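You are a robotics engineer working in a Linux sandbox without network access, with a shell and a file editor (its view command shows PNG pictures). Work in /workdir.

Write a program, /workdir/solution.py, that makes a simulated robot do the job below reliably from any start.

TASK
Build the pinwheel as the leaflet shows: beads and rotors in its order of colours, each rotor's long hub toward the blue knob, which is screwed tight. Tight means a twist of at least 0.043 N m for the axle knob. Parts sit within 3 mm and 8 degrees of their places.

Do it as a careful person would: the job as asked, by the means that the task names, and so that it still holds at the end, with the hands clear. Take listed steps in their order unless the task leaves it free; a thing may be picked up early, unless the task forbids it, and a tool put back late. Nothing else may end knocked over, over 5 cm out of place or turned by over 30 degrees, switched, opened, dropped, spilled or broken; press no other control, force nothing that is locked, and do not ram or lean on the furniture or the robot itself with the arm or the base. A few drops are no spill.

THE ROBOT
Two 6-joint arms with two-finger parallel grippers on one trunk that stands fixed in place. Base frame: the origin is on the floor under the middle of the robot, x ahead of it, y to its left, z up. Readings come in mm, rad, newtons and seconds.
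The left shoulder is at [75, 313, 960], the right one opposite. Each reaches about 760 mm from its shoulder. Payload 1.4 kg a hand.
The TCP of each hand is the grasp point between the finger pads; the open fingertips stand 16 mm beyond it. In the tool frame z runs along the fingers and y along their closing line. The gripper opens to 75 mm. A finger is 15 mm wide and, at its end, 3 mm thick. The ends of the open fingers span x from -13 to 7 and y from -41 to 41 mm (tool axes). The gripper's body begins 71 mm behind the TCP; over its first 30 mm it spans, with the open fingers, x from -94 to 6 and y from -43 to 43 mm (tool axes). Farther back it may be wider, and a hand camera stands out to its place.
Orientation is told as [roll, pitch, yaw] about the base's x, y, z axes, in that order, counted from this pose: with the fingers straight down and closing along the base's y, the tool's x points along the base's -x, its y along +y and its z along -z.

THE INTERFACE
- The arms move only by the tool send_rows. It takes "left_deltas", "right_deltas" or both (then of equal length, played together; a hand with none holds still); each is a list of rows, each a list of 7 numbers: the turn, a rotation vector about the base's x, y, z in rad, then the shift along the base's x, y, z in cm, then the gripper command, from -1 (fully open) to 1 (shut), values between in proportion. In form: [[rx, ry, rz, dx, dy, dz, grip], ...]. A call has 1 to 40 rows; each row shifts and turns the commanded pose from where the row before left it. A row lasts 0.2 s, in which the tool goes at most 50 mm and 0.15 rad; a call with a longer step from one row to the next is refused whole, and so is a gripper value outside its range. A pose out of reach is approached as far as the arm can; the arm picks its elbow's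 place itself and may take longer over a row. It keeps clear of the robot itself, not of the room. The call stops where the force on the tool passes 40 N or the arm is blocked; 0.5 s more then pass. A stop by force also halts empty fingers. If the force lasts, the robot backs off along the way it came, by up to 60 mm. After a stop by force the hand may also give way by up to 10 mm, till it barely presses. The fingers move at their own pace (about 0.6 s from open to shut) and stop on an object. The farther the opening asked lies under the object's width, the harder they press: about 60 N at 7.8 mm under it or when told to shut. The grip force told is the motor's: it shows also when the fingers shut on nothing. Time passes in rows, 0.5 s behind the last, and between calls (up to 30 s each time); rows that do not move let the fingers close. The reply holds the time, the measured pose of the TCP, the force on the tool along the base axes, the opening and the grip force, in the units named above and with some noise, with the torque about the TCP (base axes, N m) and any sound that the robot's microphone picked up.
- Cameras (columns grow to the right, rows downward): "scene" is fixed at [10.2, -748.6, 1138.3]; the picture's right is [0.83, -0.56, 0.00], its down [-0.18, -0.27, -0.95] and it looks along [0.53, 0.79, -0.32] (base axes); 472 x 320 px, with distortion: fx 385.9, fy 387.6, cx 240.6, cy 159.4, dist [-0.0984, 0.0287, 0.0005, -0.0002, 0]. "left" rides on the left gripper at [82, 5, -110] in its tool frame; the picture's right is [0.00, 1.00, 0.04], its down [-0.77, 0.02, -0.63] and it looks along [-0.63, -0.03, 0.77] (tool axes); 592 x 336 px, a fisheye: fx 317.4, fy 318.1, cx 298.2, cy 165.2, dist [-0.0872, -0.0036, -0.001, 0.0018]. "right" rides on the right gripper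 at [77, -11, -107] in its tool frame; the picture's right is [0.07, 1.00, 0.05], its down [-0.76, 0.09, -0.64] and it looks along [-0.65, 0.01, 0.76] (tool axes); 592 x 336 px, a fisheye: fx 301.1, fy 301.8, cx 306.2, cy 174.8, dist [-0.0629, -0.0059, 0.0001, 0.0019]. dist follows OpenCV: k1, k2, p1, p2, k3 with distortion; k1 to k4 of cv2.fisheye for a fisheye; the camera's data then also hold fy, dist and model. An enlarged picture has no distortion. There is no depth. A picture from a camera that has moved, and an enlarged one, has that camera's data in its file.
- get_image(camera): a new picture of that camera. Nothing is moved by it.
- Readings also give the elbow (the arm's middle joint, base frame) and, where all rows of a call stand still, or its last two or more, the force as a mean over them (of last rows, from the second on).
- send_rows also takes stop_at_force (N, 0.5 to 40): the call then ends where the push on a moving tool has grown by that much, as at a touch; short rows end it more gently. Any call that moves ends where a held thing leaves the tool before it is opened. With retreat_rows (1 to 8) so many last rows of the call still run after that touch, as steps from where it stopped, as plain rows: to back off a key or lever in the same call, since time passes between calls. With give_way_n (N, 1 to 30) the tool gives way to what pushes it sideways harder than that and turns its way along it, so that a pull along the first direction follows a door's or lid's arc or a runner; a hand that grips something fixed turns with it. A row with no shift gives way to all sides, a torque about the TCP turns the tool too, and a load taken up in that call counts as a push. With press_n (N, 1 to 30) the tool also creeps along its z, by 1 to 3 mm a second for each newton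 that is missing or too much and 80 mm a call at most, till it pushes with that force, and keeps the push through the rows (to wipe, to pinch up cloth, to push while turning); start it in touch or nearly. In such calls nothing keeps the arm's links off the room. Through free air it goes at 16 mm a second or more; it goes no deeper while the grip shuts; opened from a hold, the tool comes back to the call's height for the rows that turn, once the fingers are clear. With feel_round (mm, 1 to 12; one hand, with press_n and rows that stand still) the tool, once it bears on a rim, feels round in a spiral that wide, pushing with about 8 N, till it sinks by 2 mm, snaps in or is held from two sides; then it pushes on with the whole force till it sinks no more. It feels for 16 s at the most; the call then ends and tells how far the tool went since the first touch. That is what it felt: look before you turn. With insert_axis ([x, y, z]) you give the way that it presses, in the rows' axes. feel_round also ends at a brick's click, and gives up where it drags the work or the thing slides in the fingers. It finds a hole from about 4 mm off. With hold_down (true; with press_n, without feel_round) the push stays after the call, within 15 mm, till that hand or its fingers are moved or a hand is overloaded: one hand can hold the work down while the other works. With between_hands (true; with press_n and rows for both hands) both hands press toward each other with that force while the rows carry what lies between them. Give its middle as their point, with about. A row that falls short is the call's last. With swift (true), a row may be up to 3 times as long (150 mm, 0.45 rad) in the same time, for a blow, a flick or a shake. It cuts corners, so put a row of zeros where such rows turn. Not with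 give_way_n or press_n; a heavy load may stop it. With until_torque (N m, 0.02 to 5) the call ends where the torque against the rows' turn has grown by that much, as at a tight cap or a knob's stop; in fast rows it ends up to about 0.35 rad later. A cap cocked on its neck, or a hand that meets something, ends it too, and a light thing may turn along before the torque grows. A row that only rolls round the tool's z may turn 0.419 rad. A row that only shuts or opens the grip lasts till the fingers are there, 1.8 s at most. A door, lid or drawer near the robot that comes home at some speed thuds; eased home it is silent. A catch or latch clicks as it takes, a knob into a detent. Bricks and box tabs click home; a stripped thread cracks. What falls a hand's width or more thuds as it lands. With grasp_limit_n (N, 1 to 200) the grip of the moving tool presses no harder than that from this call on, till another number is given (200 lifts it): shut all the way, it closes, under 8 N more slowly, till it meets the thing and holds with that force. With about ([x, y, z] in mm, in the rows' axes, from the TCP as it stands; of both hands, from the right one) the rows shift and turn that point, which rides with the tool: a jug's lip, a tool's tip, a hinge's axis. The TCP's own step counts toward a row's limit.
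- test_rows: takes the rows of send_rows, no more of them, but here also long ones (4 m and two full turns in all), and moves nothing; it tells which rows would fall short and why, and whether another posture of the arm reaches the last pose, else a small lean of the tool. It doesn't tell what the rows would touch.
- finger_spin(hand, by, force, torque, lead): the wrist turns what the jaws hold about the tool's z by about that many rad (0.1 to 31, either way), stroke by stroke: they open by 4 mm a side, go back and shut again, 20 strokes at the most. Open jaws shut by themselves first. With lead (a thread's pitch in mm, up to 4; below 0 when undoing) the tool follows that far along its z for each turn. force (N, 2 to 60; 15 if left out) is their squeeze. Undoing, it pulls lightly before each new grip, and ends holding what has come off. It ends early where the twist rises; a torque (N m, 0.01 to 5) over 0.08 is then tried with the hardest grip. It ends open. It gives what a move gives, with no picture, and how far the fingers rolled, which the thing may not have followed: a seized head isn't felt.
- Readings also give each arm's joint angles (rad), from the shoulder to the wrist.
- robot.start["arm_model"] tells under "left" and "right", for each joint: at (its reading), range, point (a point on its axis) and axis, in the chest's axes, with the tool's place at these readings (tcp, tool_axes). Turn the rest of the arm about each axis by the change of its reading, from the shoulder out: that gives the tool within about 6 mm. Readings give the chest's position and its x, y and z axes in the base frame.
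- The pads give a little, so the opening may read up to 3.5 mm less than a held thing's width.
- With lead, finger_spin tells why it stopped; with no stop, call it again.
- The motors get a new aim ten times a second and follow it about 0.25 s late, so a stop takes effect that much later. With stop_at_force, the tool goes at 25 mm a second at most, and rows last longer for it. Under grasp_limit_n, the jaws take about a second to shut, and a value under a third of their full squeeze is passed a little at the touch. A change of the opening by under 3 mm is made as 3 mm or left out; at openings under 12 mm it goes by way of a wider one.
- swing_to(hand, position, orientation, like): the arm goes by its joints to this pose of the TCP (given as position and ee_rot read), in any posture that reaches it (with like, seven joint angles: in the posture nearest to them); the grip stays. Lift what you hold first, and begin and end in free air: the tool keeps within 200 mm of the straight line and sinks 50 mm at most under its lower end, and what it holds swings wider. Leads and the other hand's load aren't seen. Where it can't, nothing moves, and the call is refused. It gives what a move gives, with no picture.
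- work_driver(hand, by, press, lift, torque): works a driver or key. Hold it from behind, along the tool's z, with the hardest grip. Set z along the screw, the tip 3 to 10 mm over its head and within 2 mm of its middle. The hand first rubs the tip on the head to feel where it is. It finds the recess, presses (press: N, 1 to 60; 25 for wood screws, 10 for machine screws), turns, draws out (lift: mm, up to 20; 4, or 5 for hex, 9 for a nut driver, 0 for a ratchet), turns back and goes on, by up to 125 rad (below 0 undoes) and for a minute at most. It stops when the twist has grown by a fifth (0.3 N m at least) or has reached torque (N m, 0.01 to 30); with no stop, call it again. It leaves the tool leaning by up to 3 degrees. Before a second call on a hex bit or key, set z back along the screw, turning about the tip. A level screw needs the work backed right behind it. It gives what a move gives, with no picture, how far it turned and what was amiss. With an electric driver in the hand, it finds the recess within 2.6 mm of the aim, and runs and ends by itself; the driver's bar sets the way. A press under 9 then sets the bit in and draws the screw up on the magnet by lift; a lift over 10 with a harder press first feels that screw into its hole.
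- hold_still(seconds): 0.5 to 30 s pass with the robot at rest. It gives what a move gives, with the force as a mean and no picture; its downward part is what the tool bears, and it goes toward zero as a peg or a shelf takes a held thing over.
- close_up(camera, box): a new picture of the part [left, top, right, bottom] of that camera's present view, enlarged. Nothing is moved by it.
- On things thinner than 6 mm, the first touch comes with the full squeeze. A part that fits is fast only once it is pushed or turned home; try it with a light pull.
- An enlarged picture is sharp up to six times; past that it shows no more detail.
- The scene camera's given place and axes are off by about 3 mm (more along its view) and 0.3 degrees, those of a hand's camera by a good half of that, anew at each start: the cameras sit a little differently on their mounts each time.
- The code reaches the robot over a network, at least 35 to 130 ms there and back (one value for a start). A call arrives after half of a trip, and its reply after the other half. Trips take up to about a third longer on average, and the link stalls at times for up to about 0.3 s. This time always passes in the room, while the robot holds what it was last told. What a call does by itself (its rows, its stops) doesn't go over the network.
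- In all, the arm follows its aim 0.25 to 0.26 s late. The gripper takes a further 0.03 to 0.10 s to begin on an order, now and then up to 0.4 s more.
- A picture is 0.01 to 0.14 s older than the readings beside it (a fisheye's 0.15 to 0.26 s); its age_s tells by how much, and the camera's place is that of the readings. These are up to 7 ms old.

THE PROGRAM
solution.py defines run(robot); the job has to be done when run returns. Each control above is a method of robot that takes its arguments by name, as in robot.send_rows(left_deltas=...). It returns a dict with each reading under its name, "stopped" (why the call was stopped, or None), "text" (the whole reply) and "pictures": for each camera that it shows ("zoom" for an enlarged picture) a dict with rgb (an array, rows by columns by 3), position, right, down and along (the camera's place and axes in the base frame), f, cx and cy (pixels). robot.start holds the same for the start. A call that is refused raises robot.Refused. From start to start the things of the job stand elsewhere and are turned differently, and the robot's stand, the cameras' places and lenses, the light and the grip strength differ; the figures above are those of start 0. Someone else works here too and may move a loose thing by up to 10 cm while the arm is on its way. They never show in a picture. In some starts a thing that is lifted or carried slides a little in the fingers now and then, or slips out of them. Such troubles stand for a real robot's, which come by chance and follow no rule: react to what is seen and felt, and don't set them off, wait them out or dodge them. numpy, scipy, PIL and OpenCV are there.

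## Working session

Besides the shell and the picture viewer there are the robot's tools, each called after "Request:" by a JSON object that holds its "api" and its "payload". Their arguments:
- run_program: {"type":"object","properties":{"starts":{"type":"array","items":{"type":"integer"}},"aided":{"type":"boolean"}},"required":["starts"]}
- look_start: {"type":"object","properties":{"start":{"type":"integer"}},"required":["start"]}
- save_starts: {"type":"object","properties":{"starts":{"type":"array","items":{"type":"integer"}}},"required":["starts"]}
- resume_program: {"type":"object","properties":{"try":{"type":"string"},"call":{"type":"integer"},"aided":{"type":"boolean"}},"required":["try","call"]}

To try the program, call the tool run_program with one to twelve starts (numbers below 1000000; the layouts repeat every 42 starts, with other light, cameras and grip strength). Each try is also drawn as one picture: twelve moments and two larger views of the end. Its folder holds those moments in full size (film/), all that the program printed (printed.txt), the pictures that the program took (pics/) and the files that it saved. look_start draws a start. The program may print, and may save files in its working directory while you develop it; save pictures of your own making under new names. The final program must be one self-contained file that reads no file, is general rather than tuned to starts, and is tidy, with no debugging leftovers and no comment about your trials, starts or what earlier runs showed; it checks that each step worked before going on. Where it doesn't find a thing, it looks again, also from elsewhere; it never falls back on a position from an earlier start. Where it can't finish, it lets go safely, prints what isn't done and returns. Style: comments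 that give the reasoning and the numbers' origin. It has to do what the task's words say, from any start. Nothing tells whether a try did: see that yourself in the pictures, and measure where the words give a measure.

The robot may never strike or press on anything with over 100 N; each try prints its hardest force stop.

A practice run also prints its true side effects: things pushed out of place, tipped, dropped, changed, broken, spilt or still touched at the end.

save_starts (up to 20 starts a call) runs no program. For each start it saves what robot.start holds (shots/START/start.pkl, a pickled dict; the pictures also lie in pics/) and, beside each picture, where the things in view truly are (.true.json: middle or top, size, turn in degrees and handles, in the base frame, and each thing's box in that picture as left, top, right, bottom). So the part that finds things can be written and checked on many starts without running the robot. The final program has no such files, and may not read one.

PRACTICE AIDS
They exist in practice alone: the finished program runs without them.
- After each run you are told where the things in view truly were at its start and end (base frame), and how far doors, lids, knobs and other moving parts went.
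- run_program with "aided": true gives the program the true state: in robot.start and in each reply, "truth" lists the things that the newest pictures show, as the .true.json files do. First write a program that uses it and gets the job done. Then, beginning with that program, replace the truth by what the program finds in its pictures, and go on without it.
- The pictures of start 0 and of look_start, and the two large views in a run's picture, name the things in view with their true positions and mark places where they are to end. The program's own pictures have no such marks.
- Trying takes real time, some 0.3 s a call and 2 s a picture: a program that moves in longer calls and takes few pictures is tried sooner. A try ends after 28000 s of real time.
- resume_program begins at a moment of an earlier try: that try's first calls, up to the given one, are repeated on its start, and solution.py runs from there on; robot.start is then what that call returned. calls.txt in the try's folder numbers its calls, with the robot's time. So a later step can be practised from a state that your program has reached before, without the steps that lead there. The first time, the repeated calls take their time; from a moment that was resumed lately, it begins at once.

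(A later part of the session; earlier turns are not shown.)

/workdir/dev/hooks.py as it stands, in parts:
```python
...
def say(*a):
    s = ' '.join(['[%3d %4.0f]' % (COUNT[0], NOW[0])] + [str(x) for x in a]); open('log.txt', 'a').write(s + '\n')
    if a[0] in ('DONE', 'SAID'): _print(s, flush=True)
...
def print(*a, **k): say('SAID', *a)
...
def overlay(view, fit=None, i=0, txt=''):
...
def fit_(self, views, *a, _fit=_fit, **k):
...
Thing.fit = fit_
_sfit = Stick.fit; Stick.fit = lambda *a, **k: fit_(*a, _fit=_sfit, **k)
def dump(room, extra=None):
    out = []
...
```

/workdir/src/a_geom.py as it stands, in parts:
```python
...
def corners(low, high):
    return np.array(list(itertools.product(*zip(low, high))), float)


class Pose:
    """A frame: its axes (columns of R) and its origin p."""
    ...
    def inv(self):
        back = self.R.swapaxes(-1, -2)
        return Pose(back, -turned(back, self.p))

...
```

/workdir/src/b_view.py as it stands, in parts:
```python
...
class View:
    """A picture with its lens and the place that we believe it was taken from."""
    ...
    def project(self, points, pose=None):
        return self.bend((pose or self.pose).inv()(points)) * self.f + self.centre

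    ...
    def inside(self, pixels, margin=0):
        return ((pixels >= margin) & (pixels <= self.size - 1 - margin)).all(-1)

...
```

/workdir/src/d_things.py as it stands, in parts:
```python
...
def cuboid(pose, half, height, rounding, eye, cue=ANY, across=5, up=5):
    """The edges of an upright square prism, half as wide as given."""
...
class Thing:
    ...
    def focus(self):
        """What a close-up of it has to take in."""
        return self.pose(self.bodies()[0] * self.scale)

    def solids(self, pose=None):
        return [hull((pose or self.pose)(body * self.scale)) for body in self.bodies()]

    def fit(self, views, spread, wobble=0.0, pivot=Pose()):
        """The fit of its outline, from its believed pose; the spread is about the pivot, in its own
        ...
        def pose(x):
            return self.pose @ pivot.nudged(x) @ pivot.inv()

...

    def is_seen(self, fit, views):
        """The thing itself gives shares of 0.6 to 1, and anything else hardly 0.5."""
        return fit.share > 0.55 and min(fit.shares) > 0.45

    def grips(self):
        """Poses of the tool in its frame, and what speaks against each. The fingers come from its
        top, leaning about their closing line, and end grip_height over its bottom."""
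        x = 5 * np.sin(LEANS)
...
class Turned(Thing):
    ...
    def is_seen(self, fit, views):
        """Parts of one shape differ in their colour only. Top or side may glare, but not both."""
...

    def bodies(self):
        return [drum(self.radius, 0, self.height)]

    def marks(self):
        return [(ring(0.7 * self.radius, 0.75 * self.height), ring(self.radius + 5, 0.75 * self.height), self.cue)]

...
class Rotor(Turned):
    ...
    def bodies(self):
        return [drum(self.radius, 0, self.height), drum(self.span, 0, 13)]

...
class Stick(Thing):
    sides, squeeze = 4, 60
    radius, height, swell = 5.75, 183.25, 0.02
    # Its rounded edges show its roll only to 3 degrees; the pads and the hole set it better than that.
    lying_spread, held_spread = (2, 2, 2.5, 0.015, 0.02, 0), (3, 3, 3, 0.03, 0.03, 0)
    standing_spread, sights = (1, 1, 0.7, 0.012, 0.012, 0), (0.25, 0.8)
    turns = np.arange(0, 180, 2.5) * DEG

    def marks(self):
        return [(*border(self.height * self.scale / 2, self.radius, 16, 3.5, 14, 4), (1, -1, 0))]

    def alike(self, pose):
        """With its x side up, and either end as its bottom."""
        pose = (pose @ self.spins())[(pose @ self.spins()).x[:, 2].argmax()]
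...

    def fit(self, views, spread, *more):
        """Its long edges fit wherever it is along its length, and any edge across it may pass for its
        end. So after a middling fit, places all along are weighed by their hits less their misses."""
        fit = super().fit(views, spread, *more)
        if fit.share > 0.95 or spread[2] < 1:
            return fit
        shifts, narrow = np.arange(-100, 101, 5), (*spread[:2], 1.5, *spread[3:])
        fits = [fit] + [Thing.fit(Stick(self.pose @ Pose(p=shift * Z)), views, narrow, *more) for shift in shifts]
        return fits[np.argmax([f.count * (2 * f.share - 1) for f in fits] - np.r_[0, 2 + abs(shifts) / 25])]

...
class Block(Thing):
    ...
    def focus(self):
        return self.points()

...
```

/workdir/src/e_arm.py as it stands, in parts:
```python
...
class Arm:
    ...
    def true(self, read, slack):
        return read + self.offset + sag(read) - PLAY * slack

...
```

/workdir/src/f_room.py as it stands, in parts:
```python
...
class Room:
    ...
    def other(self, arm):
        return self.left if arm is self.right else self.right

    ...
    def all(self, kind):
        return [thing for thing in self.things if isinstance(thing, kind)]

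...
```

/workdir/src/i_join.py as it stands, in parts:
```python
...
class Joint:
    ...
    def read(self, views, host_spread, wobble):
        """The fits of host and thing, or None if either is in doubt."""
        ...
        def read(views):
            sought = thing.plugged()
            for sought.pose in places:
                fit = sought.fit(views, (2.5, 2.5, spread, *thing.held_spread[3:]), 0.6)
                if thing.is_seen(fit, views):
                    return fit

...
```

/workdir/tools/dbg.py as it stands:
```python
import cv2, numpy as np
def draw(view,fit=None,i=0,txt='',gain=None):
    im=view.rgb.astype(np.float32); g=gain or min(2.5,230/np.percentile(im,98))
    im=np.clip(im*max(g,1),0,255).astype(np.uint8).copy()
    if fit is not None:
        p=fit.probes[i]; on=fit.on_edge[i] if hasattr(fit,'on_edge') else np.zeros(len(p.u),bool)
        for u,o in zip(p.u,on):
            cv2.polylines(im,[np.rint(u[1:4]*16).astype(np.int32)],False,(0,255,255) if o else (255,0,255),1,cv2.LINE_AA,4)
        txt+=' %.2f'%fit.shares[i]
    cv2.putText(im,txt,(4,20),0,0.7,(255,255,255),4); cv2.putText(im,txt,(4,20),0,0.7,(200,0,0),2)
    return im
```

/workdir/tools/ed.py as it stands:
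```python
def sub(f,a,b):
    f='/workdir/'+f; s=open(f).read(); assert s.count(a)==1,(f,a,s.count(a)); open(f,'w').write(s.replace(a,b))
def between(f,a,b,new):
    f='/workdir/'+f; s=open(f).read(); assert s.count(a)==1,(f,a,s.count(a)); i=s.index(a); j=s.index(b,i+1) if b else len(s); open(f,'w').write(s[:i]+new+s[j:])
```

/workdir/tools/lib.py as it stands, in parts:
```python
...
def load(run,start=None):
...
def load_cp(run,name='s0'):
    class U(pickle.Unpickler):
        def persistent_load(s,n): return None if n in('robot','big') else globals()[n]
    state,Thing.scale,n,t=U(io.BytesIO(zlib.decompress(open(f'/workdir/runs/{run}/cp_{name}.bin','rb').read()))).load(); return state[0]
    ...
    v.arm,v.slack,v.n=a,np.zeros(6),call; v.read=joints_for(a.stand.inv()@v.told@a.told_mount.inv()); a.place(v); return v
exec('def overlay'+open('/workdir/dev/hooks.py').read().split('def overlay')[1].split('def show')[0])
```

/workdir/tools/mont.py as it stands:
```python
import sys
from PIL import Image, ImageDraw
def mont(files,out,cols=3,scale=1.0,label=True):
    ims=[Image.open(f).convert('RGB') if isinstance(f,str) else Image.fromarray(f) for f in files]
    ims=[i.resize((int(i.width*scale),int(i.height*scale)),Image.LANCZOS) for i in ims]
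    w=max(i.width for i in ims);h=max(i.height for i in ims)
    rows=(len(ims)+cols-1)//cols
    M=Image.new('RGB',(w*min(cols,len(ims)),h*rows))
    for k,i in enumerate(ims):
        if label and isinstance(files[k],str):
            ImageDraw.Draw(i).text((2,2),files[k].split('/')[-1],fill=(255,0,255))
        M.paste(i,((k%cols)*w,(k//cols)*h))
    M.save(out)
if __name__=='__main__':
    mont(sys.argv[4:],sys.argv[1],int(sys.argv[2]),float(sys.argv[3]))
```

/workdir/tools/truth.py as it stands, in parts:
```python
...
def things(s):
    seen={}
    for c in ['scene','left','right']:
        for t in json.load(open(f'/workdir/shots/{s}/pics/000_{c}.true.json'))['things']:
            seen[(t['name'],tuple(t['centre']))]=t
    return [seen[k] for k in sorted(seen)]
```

View /tmp/m.jpg

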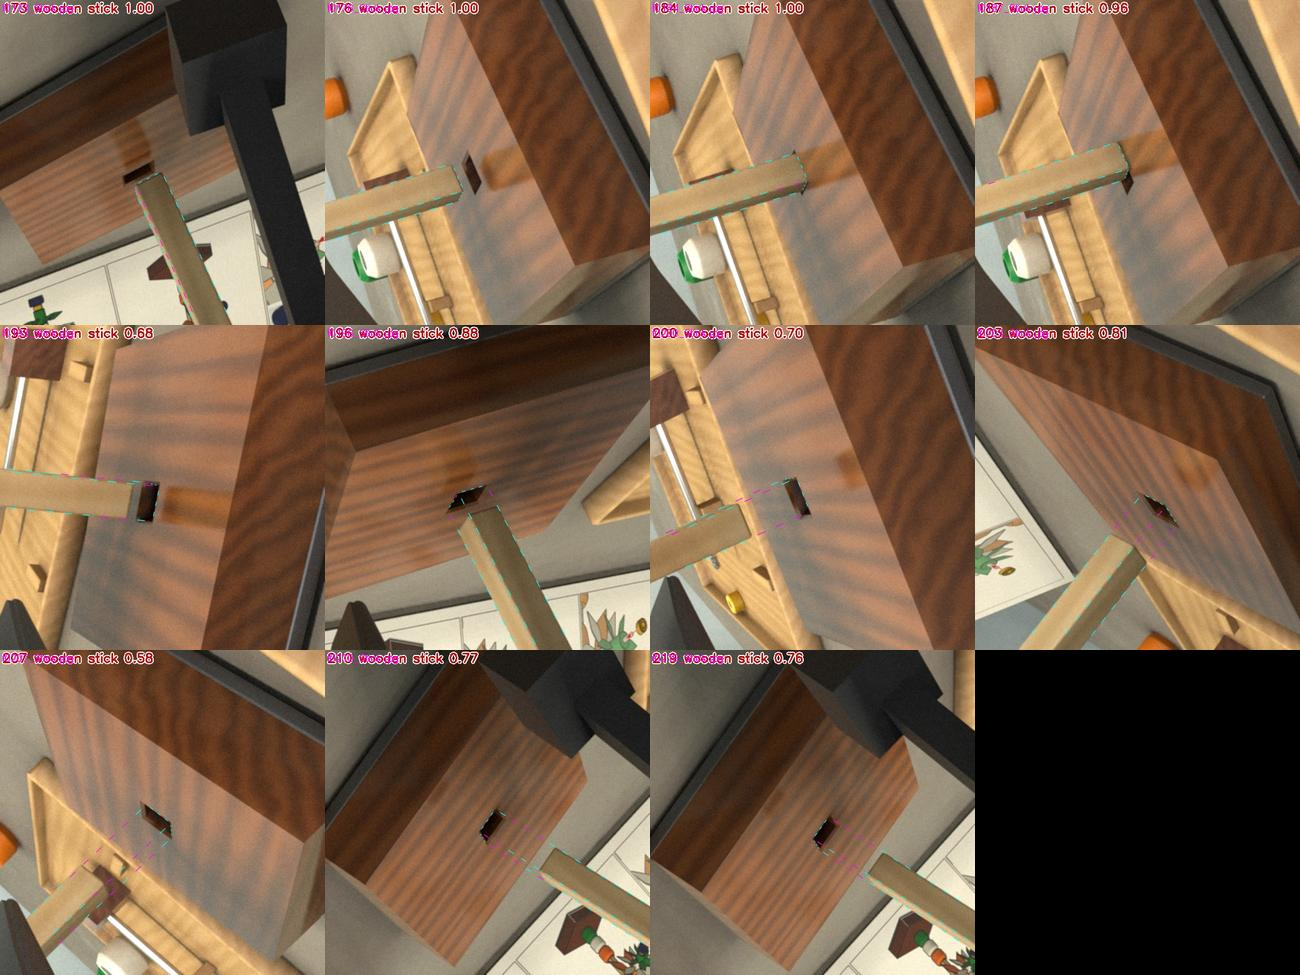

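```bash
cd /workdir && cat > /tmp/e16.py <<'EOF'
exec(open('/workdir/tools/ed.py').read())
between('src/d_things.py', '''    def fit(self, views, spread, *more):
        """Its long edges''', '''    def bodies(self):
        return [corners((-self.radius, -self.radius, 0), (self.radius, self.radius, self.height))]

    def grips(self):
        """Across''', '''    def is_seen(self, fit, views):
        """Where it has been pushed along its length, most of it still fits, but more a little farther on."""
        shifts = (-20, 20) if abs(fit.pose.z[2]) < 0.5 else ()
        farther = (Stick(fit.pose @ Pose(p=shift * Z)).fit(views, (1, 1, 0, 0.005, 0.005, 0), 0.7) for shift in shifts)
        return super().is_seen(fit, views) and all(other.share < fit.share + 0.04 for other in farther)

''')
sub('src/d_things.py', '''    lying_spread, held_spread = (2, 2, 2.5, 0.015, 0.02, 0), (3, 3, 3, 0.03, 0.03, 0)
''', '''    # With more spread along it, the hole's rim might be taken for its end.
    lying_spread, held_spread = (2, 2, 2.5, 0.015, 0.02, 0), (3, 3, 1.5, 0.03, 0.03, 0)
''')
sub('dev/hooks.py', "_sfit = Stick.fit; Stick.fit = lambda *a, **k: fit_(*a, _fit=_sfit, **k)\n", """_sseen = Stick.is_seen
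def sseen(*a):
    d, DRAW[0] = DRAW[0], False; r = _sseen(*a); DRAW[0] = d
    if not r and Thing.is_seen(*a): say('  stick fits better farther on')
    return r
Stick.is_seen = sseen
""")
EOF
python /tmp/e16.py; cat tools/ed.py; sed -n '/^class Stick(/,/^class Block/p' src/d_things.py; cat tools/lib.py; grep -n "count" src/*.py
```

```text
def sub(f,a,b):
    f='/workdir/'+f; s=open(f).read(); assert s.count(a)==1,(f,a,s.count(a)); open(f,'w').write(s.replace(a,b))
def between(f,a,b,new):
    f='/workdir/'+f; s=open(f).read(); assert s.count(a)==1,(f,a,s.count(a)); i=s.index(a); j=s.index(b,i+1) if b else len(s); open(f,'w').write(s[:i]+new+s[j:])
class Stick(Thing):
    sides, squeeze = 4, 60
    radius, height, swell = 5.75, 183.25, 0.02
    # Its rounded edges show its roll only to 3 degrees; the pads and the hole set it better than that.
    # With more spread along it, the hole's rim might be taken for its end.
    lying_spread, held_spread = (2, 2, 2.5, 0.015, 0.02, 0), (3, 3, 1.5, 0.03, 0.03, 0)
    standing_spread, sights = (1, 1, 0.7, 0.012, 0.012, 0), (0.25, 0.8)
    turns = np.arange(0, 180, 2.5) * DEG

    def marks(self):
        return [(*border(self.height * self.scale / 2, self.radius, 16, 3.5, 14, 4), (1, -1, 0))]

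    def alike(self, pose):
        """With its x side up, and either end as its bottom."""
        pose = (pose @ self.spins())[(pose @ self.spins()).x[:, 2].argmax()]
        return pose @ Pose(rot(X, [0, np.pi]), [0 * Z, self.height * self.scale * Z])

    def resting(self):
        return Pose(rot(Y, -np.pi / 2), np.array([self.height / 2, 0, self.radius]) * self.scale)

    def mouth(self, pose=None):
        return (pose or self.pose) @ Pose(p=self.height * self.scale * Z)

    def edges(self, pose, eye):
        return cuboid(pose, self.radius * self.scale, self.height * self.scale, 0.7, eye, across=3, up=30)

    def is_seen(self, fit, views):
        """Where it has been pushed along its length, most of it still fits, but more a little farther on."""
        shifts = (-20, 20) if abs(fit.pose.z[2]) < 0.5 else ()
        farther = (Stick(fit.pose @ Pose(p=shift * Z)).fit(views, (1, 1, 0, 0.005, 0.005, 0), 0.7) for shift in shifts)
        return super().is_seen(fit, views) and all(other.share < fit.share + 0.04 for other in farther)

    def bodies(self):
        return [corners((-self.radius, -self.radius, 0), (self.radius, self.radius, self.height))]

    def grips(self):
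        """Across its x side, with the camera toward either end; the fingers stop short of its far side."""
        lean, end, height = (a.ravel() for a in np.meshgrid(LEANS, (0, np.pi), (55, 85, 115, 150)))
        across = Pose(rot(Y, np.pi / 2) @ rot(Z, end), np.outer(height, Z) + np.outer(6 * abs(np.sin(lean)) - 5.3, X))
        return across @ Pose(rot(Y, np.pi - lean)) @ Pose(p=-16 * Z), lean ** 2 + abs(height - 85) / 100


class Block(Thing):
import sys,glob,pickle,time,os,json
sys.path.insert(0,'/workdir/tools')
for _f in sorted(glob.glob('/workdir/src/*.py')): exec(compile(open(_f).read(),_f,'exec'))
from mont import mont
from dbg import draw
np.set_printoptions(precision=2,suppress=True,linewidth=200)
class Fake:
    def __init__(s,n): s.start=pickle.load(open(f'/workdir/shots/{n}/start.pkl','rb'))
from PIL import Image
def load(run,start=None):
    d=f'/workdir/runs/{run}'; L=pickle.load(open(d+'/log.pkl','rb')); V=[]
    R=Fake(0); R.start=L['start'] if 'start' in L else Fake(int(run.split('start')[1])).start
    room=Room(R); Thing.scale=L['scale']; room.table=L['table']
    for a in room.arms:
        x=L['arms'][a.side]; a.base=Pose(*x[:2]); a.mount=Pose(*x[2:4]); a.offset=x[4]
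    F=sorted([f for f in glob.glob(d+'/pics/*.png') if '/000_' not in f],key=lambda f:int(os.path.basename(f).split('_')[0]))
    if len(F)!=len(L['views']): print('pictures',len(F),'views',len(L['views']))
    for e,f in zip(L['views'],F[-len(L['views']):]):
        f=[f]
        j=json.load(open(f[0][:-3]+'json')); j['rgb']=np.array(Image.open(f[0]).convert('RGB')); v=View(j)
        v.__dict__.update(e); v.pose=Pose(e['R'],e['p']); v.arm=getattr(room,e['side']); V.append(v)
    return room,V,L
TRUTH={}
exec(open('/workdir/dev/aid.py').read().split('def gather')[0])
def scene(run):
    """room (foot only), views, true things"""
    room,V,L=load(run); foot=Foot(Pose(*L['things'][0][1:])); room.things=[foot]
    seen={}
    for v in V:
        for t in v.truth or []: seen[(t['name'],tuple(np.round(np.array(t['centre'])/10)))]=t
    T=[]
    for t in seen.values():
        if not any(t['name']==o['name'] and norm(np.subtract(t['centre'],o['centre']))<8 for o in T): T.append(t)
    return room,V,truth_things(room,foot,T)
RUNS=['039_start0', '039_start2', '039_start7', '040_start3', '040_start6', '040_start9', '040_start10', '040_start16', '040_start17', '040_start19']
def rgb_of(c):
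    g=c[...,0]-(c[...,1]-c[...,2])/3; im=np.exp(np.stack([g+c[...,1],g,g-c[...,2]],-1))-12
    return np.ascontiguousarray(np.clip(im,0,255).astype(np.uint8)[::-1,::-1])
import io,zlib
def load_cp(run,name='s0'):
    class U(pickle.Unpickler):
        def persistent_load(s,n): return None if n in('robot','big') else globals()[n]
    state,Thing.scale,n,t=U(io.BytesIO(zlib.decompress(open(f'/workdir/runs/{run}/cp_{name}.bin','rb').read()))).load(); return state[0]
def view_of(run,room,call,side):
    """the picture taken by that call (play unknown)"""
    d=f'/workdir/runs/{run}'; calls=[l for l in open(d+'/calls.txt') if l.split()[0].rstrip(':').isdigit()]
    pics=[int(l.split()[0].rstrip(':')) for l in calls if 'close_up' in l or 'get_image' in l]
    F=sorted([f for f in glob.glob(d+'/pics/*.png') if '/000_' not in f],key=lambda f:int(os.path.basename(f).split('_')[0]))
    f=F[pics.index(call)]; j=json.load(open(f[:-3]+'json')); j['rgb']=np.array(Image.open(f).convert('RGB')); v=View(j)
    a=getattr(room,side)
    v.arm,v.slack,v.n=a,np.zeros(6),call; v.read=joints_for(a.stand.inv()@v.told@a.told_mount.inv()); a.place(v); return v
exec('def overlay'+open('/workdir/dev/hooks.py').read().split('def overlay')[1].split('def show')[0])
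src/b_view.py:82:        """The views laid flat onto that level and blended, the steepest counting most; NaN where none shows it."""
src/c_fit.py:105:        self.count = len(slope)
src/c_fit.py:106:        if self.count < 6:
src/e_arm.py:5:# turn of the base, three pitches, and the wrist's swing and roll, counted alike for both arms.
src/f_room.py:51:        # The table is put a little low, so that fingertips right over it still count as clear.
src/g_calibrate.py:68:    def tour(self, arm, count, stride, margin):
src/g_calibrate.py:77:        for _ in range(min(count, len(q))):
src/g_calibrate.py:100:    return fit if fit.share > 0.72 and fit.count > 40 else None
src/i_join.py:45:    """A held thing on its way onto or into a host. Depths count from the host's mouth."""
src/i_join.py:279:    """The knob on the axle's thread. Angles count clockwise from the spin that it came in."""
src/j_survey.py:35:def try_places(room, thing, flat, count):
src/j_survey.py:44:    for _, thing.span, pose in found[:count]:
src/j_survey.py:70:    """A place counts if the part's outline fits close-ups from two sides."""
```

```bash
cd /workdir && cat > /tmp/t7.py <<'EOF'
exec(open('/workdir/tools/lib.py').read())
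tot=dict(n=0,fn=0,m=0,miss=0); H=[]
for d in sorted(glob.glob('/workdir/runs/05[1356]_start*'))[int(sys.argv[1])::2]:
    run=os.path.basename(d)
    try: L=pickle.load(open(d+'/log.pkl','rb')); room=load_cp(run,'s0')
    except Exception as e: print(run,'skip',str(e)[:40]); continue
    s1=[int(l[1:4]) for l in open(d+'/log.txt') if 'CHECKPOINT s1\n' in l]; s1=s1[0] if s1 else 230
    F=sorted([f for f in glob.glob(d+'/pics/*.png') if '/000_' not in f],key=lambda f:int(os.path.basename(f).split('_')[0]))
    for e,f in zip(L['views'],F):
        if 'wooden stick' not in e['fits'] or e['n']>s1: continue
        R,p,share=e['fits']['wooden stick']
        if share<0.55: continue
        j=json.load(open(f[:-3]+'json')); j['rgb']=np.array(Image.open(f).convert('RGB')); v=View(j); v.pose=Pose(e['R'],e['p']); v.screens=e['screens']
        s=Stick(Pose(R,p))
        if abs(R[2,2])>0.5: H.append(share); continue
        if not v.inside(v.project(s.focus()),3).all(): continue
        fit=s.fit([v],s.lying_spread); ok=s.is_seen(fit,[v]); tot['n']+=1
        if not ok and Thing.is_seen(s,fit,[v]): print(run[-3:],e['n'],'REJECT %.2f %.2f'%(share,fit.share)); tot['fn']+=1;  cv2.imwrite(f'/tmp/rj_{run[-3:]}_{e["n"]}.jpg',overlay(v,fit,0,f'{run[-3:]} {e["n"]}')[...,::-1])
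        for sh in (-30,40):
            t=Stick(fit.pose@Pose(p=sh*Z)); g=t.fit([v],t.lying_spread); tot['m']+=1
            if t.is_seen(g,[v]): tot['miss']+=1
print(tot); print(np.percentile(H,[0,2,5,10,25,50]))
EOF
rm -f /tmp/rj_*; nproc; (python /tmp/t7.py 0 > /tmp/t7a.txt 2>&1 & python /tmp/t7.py 1 > /tmp/t7b.txt 2>&1; wait); cat /tmp/t7a.txt /tmp/t7b.txt
```

```text
2
t94 79 REJECT 0.79 0.57
{'n': 54, 'fn': 1, 'm': 108, 'miss': 51}
[0.56 0.69 0.76 0.83 0.9  0.94]
{'n': 55, 'fn': 0, 'm': 110, 'miss': 60}
[0.65 0.77 0.88 0.89 0.92 0.96]
```

```bash
cd /workdir && cat > /tmp/t8.py <<'EOF'
exec(open('/workdir/tools/lib.py').read())
k=0; ims=[]
for d in sorted(glob.glob('/workdir/runs/05[56]_start*'))[::2]:
    run=os.path.basename(d)
    L=pickle.load(open(d+'/log.pkl','rb')); room=load_cp(run,'s0')
    F=sorted([f for f in glob.glob(d+'/pics/*.png') if '/000_' not in f],key=lambda f:int(os.path.basename(f).split('_')[0]))
    for e,f in zip(L['views'],F):
        if 'wooden stick' not in e['fits'] or e['n']>200: continue
        R,p,share=e['fits']['wooden stick']
        if share<0.55 or abs(R[2,2])>0.5: continue
        j=json.load(open(f[:-3]+'json')); j['rgb']=np.array(Image.open(f).convert('RGB')); v=View(j); v.pose=Pose(e['R'],e['p']); v.screens=e['screens']
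        s=Stick(Pose(R,p))
        if not v.inside(v.project(s.focus()),3).all(): continue
        fit=s.fit([v],s.lying_spread)
        fs=[Stick(fit.pose@Pose(p=sh*Z)).fit([v],(1,1,0,0.005,0.005,0),0.7) for sh in (-40,-30,-20,-10,0,10,20,30,40)]
        print(run[-3:],e['n'],np.array([f.share for f in fs]),np.array([f.score*f.count for f in fs]).round())
        cv2.imwrite(f'/tmp/rj_{k:02d}.jpg',overlay(v,fs[1],0,f'{run[-3:]} {e["n"]}')[...,::-1]); k+=1
        break
EOF
rm -f /tmp/rj_*; python /tmp/t8.py; python tools/mont.py /tmp/m.jpg 4 0.55 $(ls /tmp/rj_*|head -8)
```

```text
126 76 [0.78 0.81 0.81 0.83 0.99 0.83 0.78 0.74 0.78] [57. 62. 64. 68. 79. 69. 65. 60. 58.]
130 78 [0.83 0.79 0.82 0.86 1.   0.82 0.85 0.78 0.81] [60. 63. 68. 73. 83. 72. 71. 63. 59.]
133 75 [0.75 0.78 0.85 0.86 0.99 0.89 0.85 0.76 0.82] [59. 64. 68. 72. 82. 74. 70. 62. 60.]
136 77 [0.77 0.79 0.82 0.88 1.   0.8  0.87 0.81 0.78] [55. 61. 62. 67. 76. 65. 64. 61. 57.]
139 77 [0.75 0.76 0.8  0.79 0.97 0.83 0.77 0.78 0.77] [59. 63. 67. 71. 81. 72. 68. 63. 59.]
141 75 [0.71 0.76 0.85 0.83 0.97 0.89 0.86 0.85 0.82] [59. 62. 66. 69. 79. 72. 67. 63. 58.]
168 77 [0.71 0.75 0.76 0.82 0.99 0.88 0.79 0.81 0.84] [60. 64. 67. 72. 84. 77. 70. 65. 62.]
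170 76 [0.78 0.76 0.76 0.82 1.   0.85 0.81 0.74 0.75] [58. 63. 66. 71. 83. 71. 68. 64. 60.]
172 79 [0.79 0.86 0.81 0.86 0.99 0.86 0.89 0.9  0.82] [58. 64. 65. 70. 79. 70. 69. 62. 57.]
175 83 [0.76 0.76 0.81 0.82 1.   0.82 0.79 0.77 0.79] [58. 64. 68. 71. 81. 70. 66. 61. 58.]
181 78 [0.86 0.81 0.77 0.82 0.99 0.82 0.79 0.75 0.77] [60. 61. 66. 71. 82. 70. 67. 64. 61.]
186 84 [0.75 0.78 0.81 0.83 1.   0.85 0.82 0.83 0.85] [58. 63. 66. 70. 81. 71. 68. 62. 58.]
```

View /tmp/m.jpg

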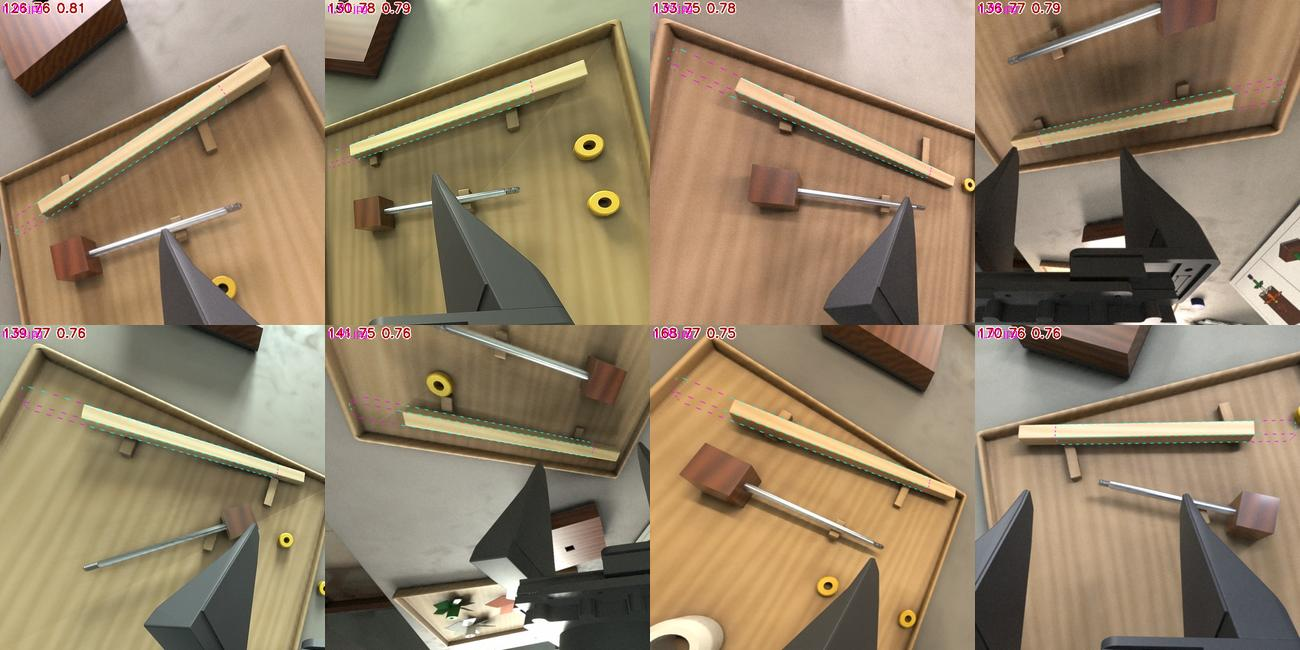

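```bash
cd /workdir && python - <<'EOF'
exec(open('/workdir/tools/ed.py').read())
sub('src/d_things.py', "all(other.share < fit.share + 0.04 for other in farther)", "all(f.score * f.count < fit.score * fit.count for f in farther)")
EOF
rm -f /tmp/rj_*; (python /tmp/t7.py 0 > /tmp/t7a.txt 2>&1 & python /tmp/t7.py 1 > /tmp/t7b.txt 2>&1; wait); cat /tmp/t7a.txt /tmp/t7b.txt
```

```text
{'n': 54, 'fn': 0, 'm': 108, 'miss': 2}
[0.56 0.69 0.76 0.83 0.9  0.94]
{'n': 55, 'fn': 0, 'm': 110, 'miss': 1}
[0.65 0.77 0.88 0.89 0.92 0.96]
```

```bash
cd /workdir && cat > /tmp/t9.py <<'EOF'
exec(open('/workdir/tools/lib.py').read())
res={1.5:[],3:[]}
for d in sorted(glob.glob('/workdir/runs/05[356]_start*'))[int(sys.argv[1])::2]:
    run=os.path.basename(d)
    if run.endswith('175'): continue
    L=pickle.load(open(d+'/log.pkl','rb')); room=load_cp(run,'s0'); foot=room.things[0]
    log=open(d+'/log.txt').read().split('CHECKPOINT s1\n')[0]
    ms=[int(l[1:4]) for l in log.split('\n') if 'measured' in l]
    F=sorted([f for f in glob.glob(d+'/pics/*.png') if '/000_' not in f],key=lambda f:int(os.path.basename(f).split('_')[0]))
    E=[(e,f) for e,f in zip(L['views'],F) if 'wooden stick' in e['fits']]
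    for m in ms+([197] if run.endswith('168') else []):
        if run.endswith('168') and m>200: continue
        V=[]
        for e,f in [x for x in E if x[0]['n']<=m][-2:]:
            j=json.load(open(f[:-3]+'json')); j['rgb']=np.array(Image.open(f).convert('RGB')); v=View(j); v.pose=Pose(e['R'],e['p']); v.screens=e['screens']+foot.solids(); V.append(v)
        R,p,share=e['fits']['wooden stick']; true=Pose(R,p)@Pose(p=(9 if m==197 and run.endswith('168') else 0)*Z)
        out=[]
        for sz in res:
            r=[true.inv()(Stick(true@Pose(p=o*Z)).fit(V,(3,3,sz,0.03,0.03,0),0.6).pose.p)[2] for o in (-4,-2,0,2,4)]; res[sz]+=r; out.append(np.array(r).round(1))
        if np.abs(out).max()>1.5: print(run[-3:],m,*out)
for k,r in res.items(): print(k,len(r),(np.abs(r)>1.5).sum(),(np.abs(r)>5).sum())
EOF
(python /tmp/t9.py 0 > /tmp/t7a.txt 2>&1 & python /tmp/t9.py 1 > /tmp/t7b.txt 2>&1; wait); cat /tmp/t7a.txt /tmp/t7b.txt
```

```text
102 194 [-4.7 -0.6 -0.4 -0.2 -0. ] [-8.4 -0.5 -0.4 -0.4 -0.3]
t89 177 [-4.7  0.6  1.   1.2  1.4] [0.7 1.  1.1 1.2 1.2]
133 156 [-4.8  0.2  0.4  0.7  1.8] [-9.4  0.4  0.5  0.5  0.6]
168 177 [-5.7 -1.5  0.7  0.9  1. ] [-5.8 -1.4  1.1  0.8  1.2]
168 197 [-4.   0.2  0.6  0.8  1. ] [-8.4  0.2  0.4  0.4  0.8]
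170 156 [-6.8 -0.   0.2  0.5  1.1] [0.1 0.2 0.3 0.3 0.4]
181 157 [-2.8 -1.1 -0.7 -0.4  2.9] [-2.6 -0.9 -2.5 -0.7  5.8]
186 163 [-1.3 -1.1 -0.8 -0.6 -0.4] [-8.9 -1.  -0.9 -0.8 -0.8]
1.5 105 9 2
3 105 8 6
t51 152 [-0.4 -0.1  0.1  0.4  2.4] [0.  0.1 0.2 0.2 0.3]
t58 173 [-5.3  0.6  0.8  1.   1.2] [0.7 0.8 0.9 0.9 1. ]
t85 155 [-4.2  0.2  0.4  0.6  0.8] [0.3 0.4 0.4 0.5 0.2]
t87 188 [-5.5  0.   0.2  0.4  0.5] [-8.1  0.2  0.2  0.3  0.3]
t95 170 [-3.5  0.   0.3  0.5  0.8] [0.2 0.6 0.3 0.4 0.4]
128 157 [-1.2 -1.  -0.7 -0.5 -0.2] [-9.5 -0.8 -0.8 -0.7 -0.7]
132 164 [-5.6 -0.4 -0.1  0.1  0.4] [-0.3 -0.2 -0.2 -0.1 -0. ]
134 181 [-3.7 -0.4 -0.1  0.1  0.4] [-0.3 -0.2 -0.1 -0.1  0. ]
140 155 [-1.9 -1.6 -1.3 -1.  -0.7] [-1.6 -1.5 -1.5 -1.4 -1.3]
169 188 [0.6 0.9 1.3 1.6 1.9] [1.2 1.3 1.4 1.5 1.6]
171 157 [-6.1 -0.6 -0.5 -0.3 -0.1] [-0.6 -0.5 -0.5 -0.5 -0.4]
173 168 [-7.1  0.2  0.2  0.6  0.6] [-7.9 -7.9  0.4  0.2  0.6]
173 188 [-6.1 -0.2  0.   0.2  0.4] [-0.1 -0.   0.   0.1  0.2]
179 169 [-0.6 -0.4 -0.1  0.1  0.4] [-8.9 -0.2 -0.1 -0.1  0. ]
185 156 [-3.8 -0.9 -0.8  0.7  0.9] [-5.8 -0.8 -0.8 -0.7  0.6]
1.5 105 15 6
3 105 9 6
```

```bash
cd /workdir && python - <<'EOF'
s=open('/tmp/t9.py').read()
s=s.replace("res={1.5:[],3:[]}","""res={(2,0,0,0):[],(2,.3,-1,0):[],(2,1,-1,1):[],(2,.3,-1,1):[],(3,.3,-1,1):[],(3,1,-1,1):[]}
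_e=Stick.edges; CUE=[0]
def ed(s,pose,eye):
    a=_e(s,pose,eye); a[1::3]=cuboid(pose, s.radius * s.scale, s.height * s.scale, 0.7, eye,CUE[0], across=3, up=30)[1::3]; return a
Stick.edges=ed""")
s=s.replace("            r=[true","            CUE[0]=sz[1:]; r=[true").replace("(3,3,sz,","(3,3,sz[0],").replace("(-4,-2,0,2,4)","(-4,-2,4)").replace("        if np.abs(out).max()>1.5: print(run[-3:],m,*out)\n","")
open('/tmp/t10.py','w').write(s)
EOF
(python /tmp/t10.py 0 > /tmp/t7a.txt 2>&1 & python /tmp/t10.py 1 > /tmp/t7b.txt 2>&1; wait); cat /tmp/t7a.txt /tmp/t7b.txt
```

```text
(2, 0, 0, 0) 63 7 6
(2, 0.3, -1, 0) 63 9 5
(2, 1, -1, 1) 63 10 3
(2, 0.3, -1, 1) 63 5 3
(3, 0.3, -1, 1) 63 5 3
(3, 1, -1, 1) 63 7 3
(2, 0, 0, 0) 63 8 4
(2, 0.3, -1, 0) 63 25 8
(2, 1, -1, 1) 63 21 8
(2, 0.3, -1, 1) 63 18 5
(3, 0.3, -1, 1) 63 15 5
(3, 1, -1, 1) 63 24 8
```

```bash
cd /workdir && python - <<'EOF'
s=open('/tmp/t9.py').read()
s=s.replace("res={1.5:[],3:[]}","res={'share':[],'score':[],'both':[]}")
i=s.index("        for sz in res:"); j=s.index("for k,r in res.items")
s=s[:i]+"""        fs={o:Stick(true@Pose(p=o*Z)).fit(V,(3,3,1.5,0.03,0.03,0),0.6) for o in (-6,-4,-2,0,2,4,6,8)}
        for k,key in dict(share=lambda f:f.share,score=lambda f:f.score,both=lambda f:f.share+f.score).items():
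            r=[true.inv()(max(fs[o],fs[o+4],key=key).pose.p)[2] for o in (-6,-4,-2,0,2,4)]; res[k]+=r; out.append(np.array(r).round(1))
        if np.abs(out).max()>2: print(run[-3:],m,*out)
"""+s[j:]
open('/tmp/t10.py','w').write(s)
EOF
(python /tmp/t10.py 0 > /tmp/t7a.txt 2>&1 & python /tmp/t10.py 1 > /tmp/t7b.txt 2>&1; wait); cat /tmp/t7a.txt /tmp/t7b.txt
```

```text
168 197 [-8.3  0.6  0.8  0.6  0.8  1. ] [-8.3  0.6  0.8  0.6  0.8  1. ] [-8.3  0.6  0.8  0.6  0.8  1. ]
181 157 [-3.1 -0.7 -0.4 -0.7 -0.4  7. ] [-3.1 -2.8 -0.4 -0.7 -0.4  7. ] [-3.1 -0.7 -0.4 -0.7 -0.4  7. ]
share 126 4 2
score 126 6 2
both 126 5 2
t51 152 [-0.1 -0.4 -0.1  0.1  0.4  2.4] [-0.1  0.1  0.4  0.1  0.4  2.4] [-0.1  0.1  0.4  0.1  0.4  2.4]
140 155 [-2.1 -1.9 -1.6 -1.3 -1.  -0.7] [-1.6 -1.3 -1.6 -1.3 -1.  -0.7] [-1.6 -1.3 -1.6 -1.3 -1.  -0.7]
169 188 [0.9 1.3 1.6 1.3 1.6 1.9] [0.9 1.3 1.6 1.9 2.2 1.9] [0.9 1.3 1.6 1.9 2.2 1.9]
share 126 8 0
score 126 8 0
both 126 8 0
```

```bash
cd /workdir && sed -n 1,70p src/b_view.py && sed -n '/^class Solids/,$p' src/a_geom.py
```

```text
# ---------------------------------------------------------------- pictures

class View:
    """A picture with its lens and the place that we believe it was taken from."""

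    def __init__(self, picture):
        self.rgb = picture["rgb"]
        self.image = self.rgb.astype(np.float32)
        self.size = np.array(self.rgb.shape[1::-1])
        self.f = np.array([picture["f"], picture.get("fy", picture["f"])])
        self.centre = np.array([picture["cx"], picture["cy"]])
        self.lens, self.dist = picture.get("model"), picture.get("dist")
        axes = np.array([picture["right"], picture["down"], picture["along"]]).T
        self.told = Pose(Rotation.from_matrix(axes).as_matrix(), picture["position"])
        self.pose = self.told
        self.screens = []   # solids that are known to stand in the way

    def bend(self, c):
        """Points in the camera's axes to distorted, normalised picture coordinates."""
        k = self.dist
        if self.lens == "fisheye":
            r = np.hypot(c[..., 0], c[..., 1]) + 1e-9
            t = np.arctan2(r, c[..., 2])
            s = np.minimum(t, 1.4) ** 2     # the polynomial means nothing beyond the lens's rim
            return c[..., :2] * (t * (1 + s * (k[0] + s * (k[1] + s * (k[2] + s * k[3])))) / r)[..., None]
        u = c[..., :2] / np.maximum(c[..., 2:], 1e-3)
        if self.lens == "radial":           # the tangential terms stay under 0.3 px
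            s = np.minimum((u ** 2).sum(-1, keepdims=True), 1.0)
            u = u * (1 + s * (k[0] + s * (k[1] + s * k[4])))
        return u

    def project(self, points, pose=None):
        return self.bend((pose or self.pose).inv()(points)) * self.f + self.centre

    def rays(self, pixels):
        want = (np.asarray(pixels, float) - self.centre) / self.f
        r = np.linalg.norm(want, axis=-1, keepdims=True) + 1e-9
        t = np.linspace(0, 1.4, 400)
        t = np.interp(r, self.bend(np.c_[np.sin(t), 0 * t, np.cos(t)])[:, 0], t)
        return np.concatenate([want / r * np.sin(t), np.cos(t)], -1) @ self.pose.R.T

    def on_plane(self, pixels, point, normal=Z):
        d = self.rays(pixels)
        return self.pose.p + d * ((point - self.pose.p) @ normal / (d @ normal))[..., None]

    def amended(self, screen, shift=0.0):
        """A copy with one more thing in the way, and its place corrected."""
        view = copy.copy(self)
        view.pose, view.screens = self.pose.shifted(shift), self.screens + (screen.solids() if screen else [])
        return view

    def hidden(self, points):
        return Solids(self.screens).hide(self.pose.p, points) if self.screens else np.zeros(points.shape[:-1], bool)

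    def inside(self, pixels, margin=0):
        return ((pixels >= margin) & (pixels <= self.size - 1 - margin)).all(-1)

    def sample(self, pixels, image=None):
        image = self.image if image is None else image
        flat = pixels.reshape(-1, pixels.shape[-2], 2).astype(np.float32)
        out = cv2.remap(image, flat, None, cv2.INTER_LINEAR, borderMode=cv2.BORDER_REPLICATE)
        return out.reshape(pixels.shape[:-1] + image.shape[2:])


def colour_axes(rgb):
    """Brightness, red over green and green over blue, as logarithms: shade and colour cast
    then only add a constant, and drop out of differences."""
    c = np.log(rgb + 12.0)
class Solids:
    def __init__(self, solids):
        self.planes = np.concatenate(solids).astype(np.float32)
        ends = np.cumsum([len(s) for s in solids])
        self.parts = [slice(end - len(s), end) for end, s in zip(ends, solids)]

    def heights(self, points):
        return self.planes[:, :3] @ points.T.astype(np.float32) + self.planes[:, 3:]

    def tops(self, values):
        """Of a value per plane, the largest per solid."""
        return np.array([values[part].max(0) for part in self.parts])

    def distance(self, points):
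        """From the nearest solid; off a solid's corners it comes out a little short."""
        return in_chunks(lambda some: self.tops(self.heights(some)).min(0), 3000, points.reshape(-1, 3)).reshape(points.shape[:-1])

    def hide(self, eye, points):
        """Whether the line of sight passes right through a solid before it gets to the point, or
        ends deep in one: solids are drawn generously, and may take in a neighbour's edge."""
        def hidden(starts, ends):
            a, b = self.heights(starts), self.heights(ends)
            t = a / np.where(a == b, -1e-6, a - b)
            enters, leaves = self.tops(np.where(a > b, t, 0)), -self.tops(np.where(a > b, -1, -t))
            return ((enters < leaves) & (leaves > 0) & (leaves < 1) | (self.tops(b) < -3)).any(0)

        eye, points = np.broadcast_arrays(eye, points)
        return in_chunks(hidden, 2000, eye.reshape(-1, 3), points.reshape(-1, 3)).reshape(points.shape[:-1])
```

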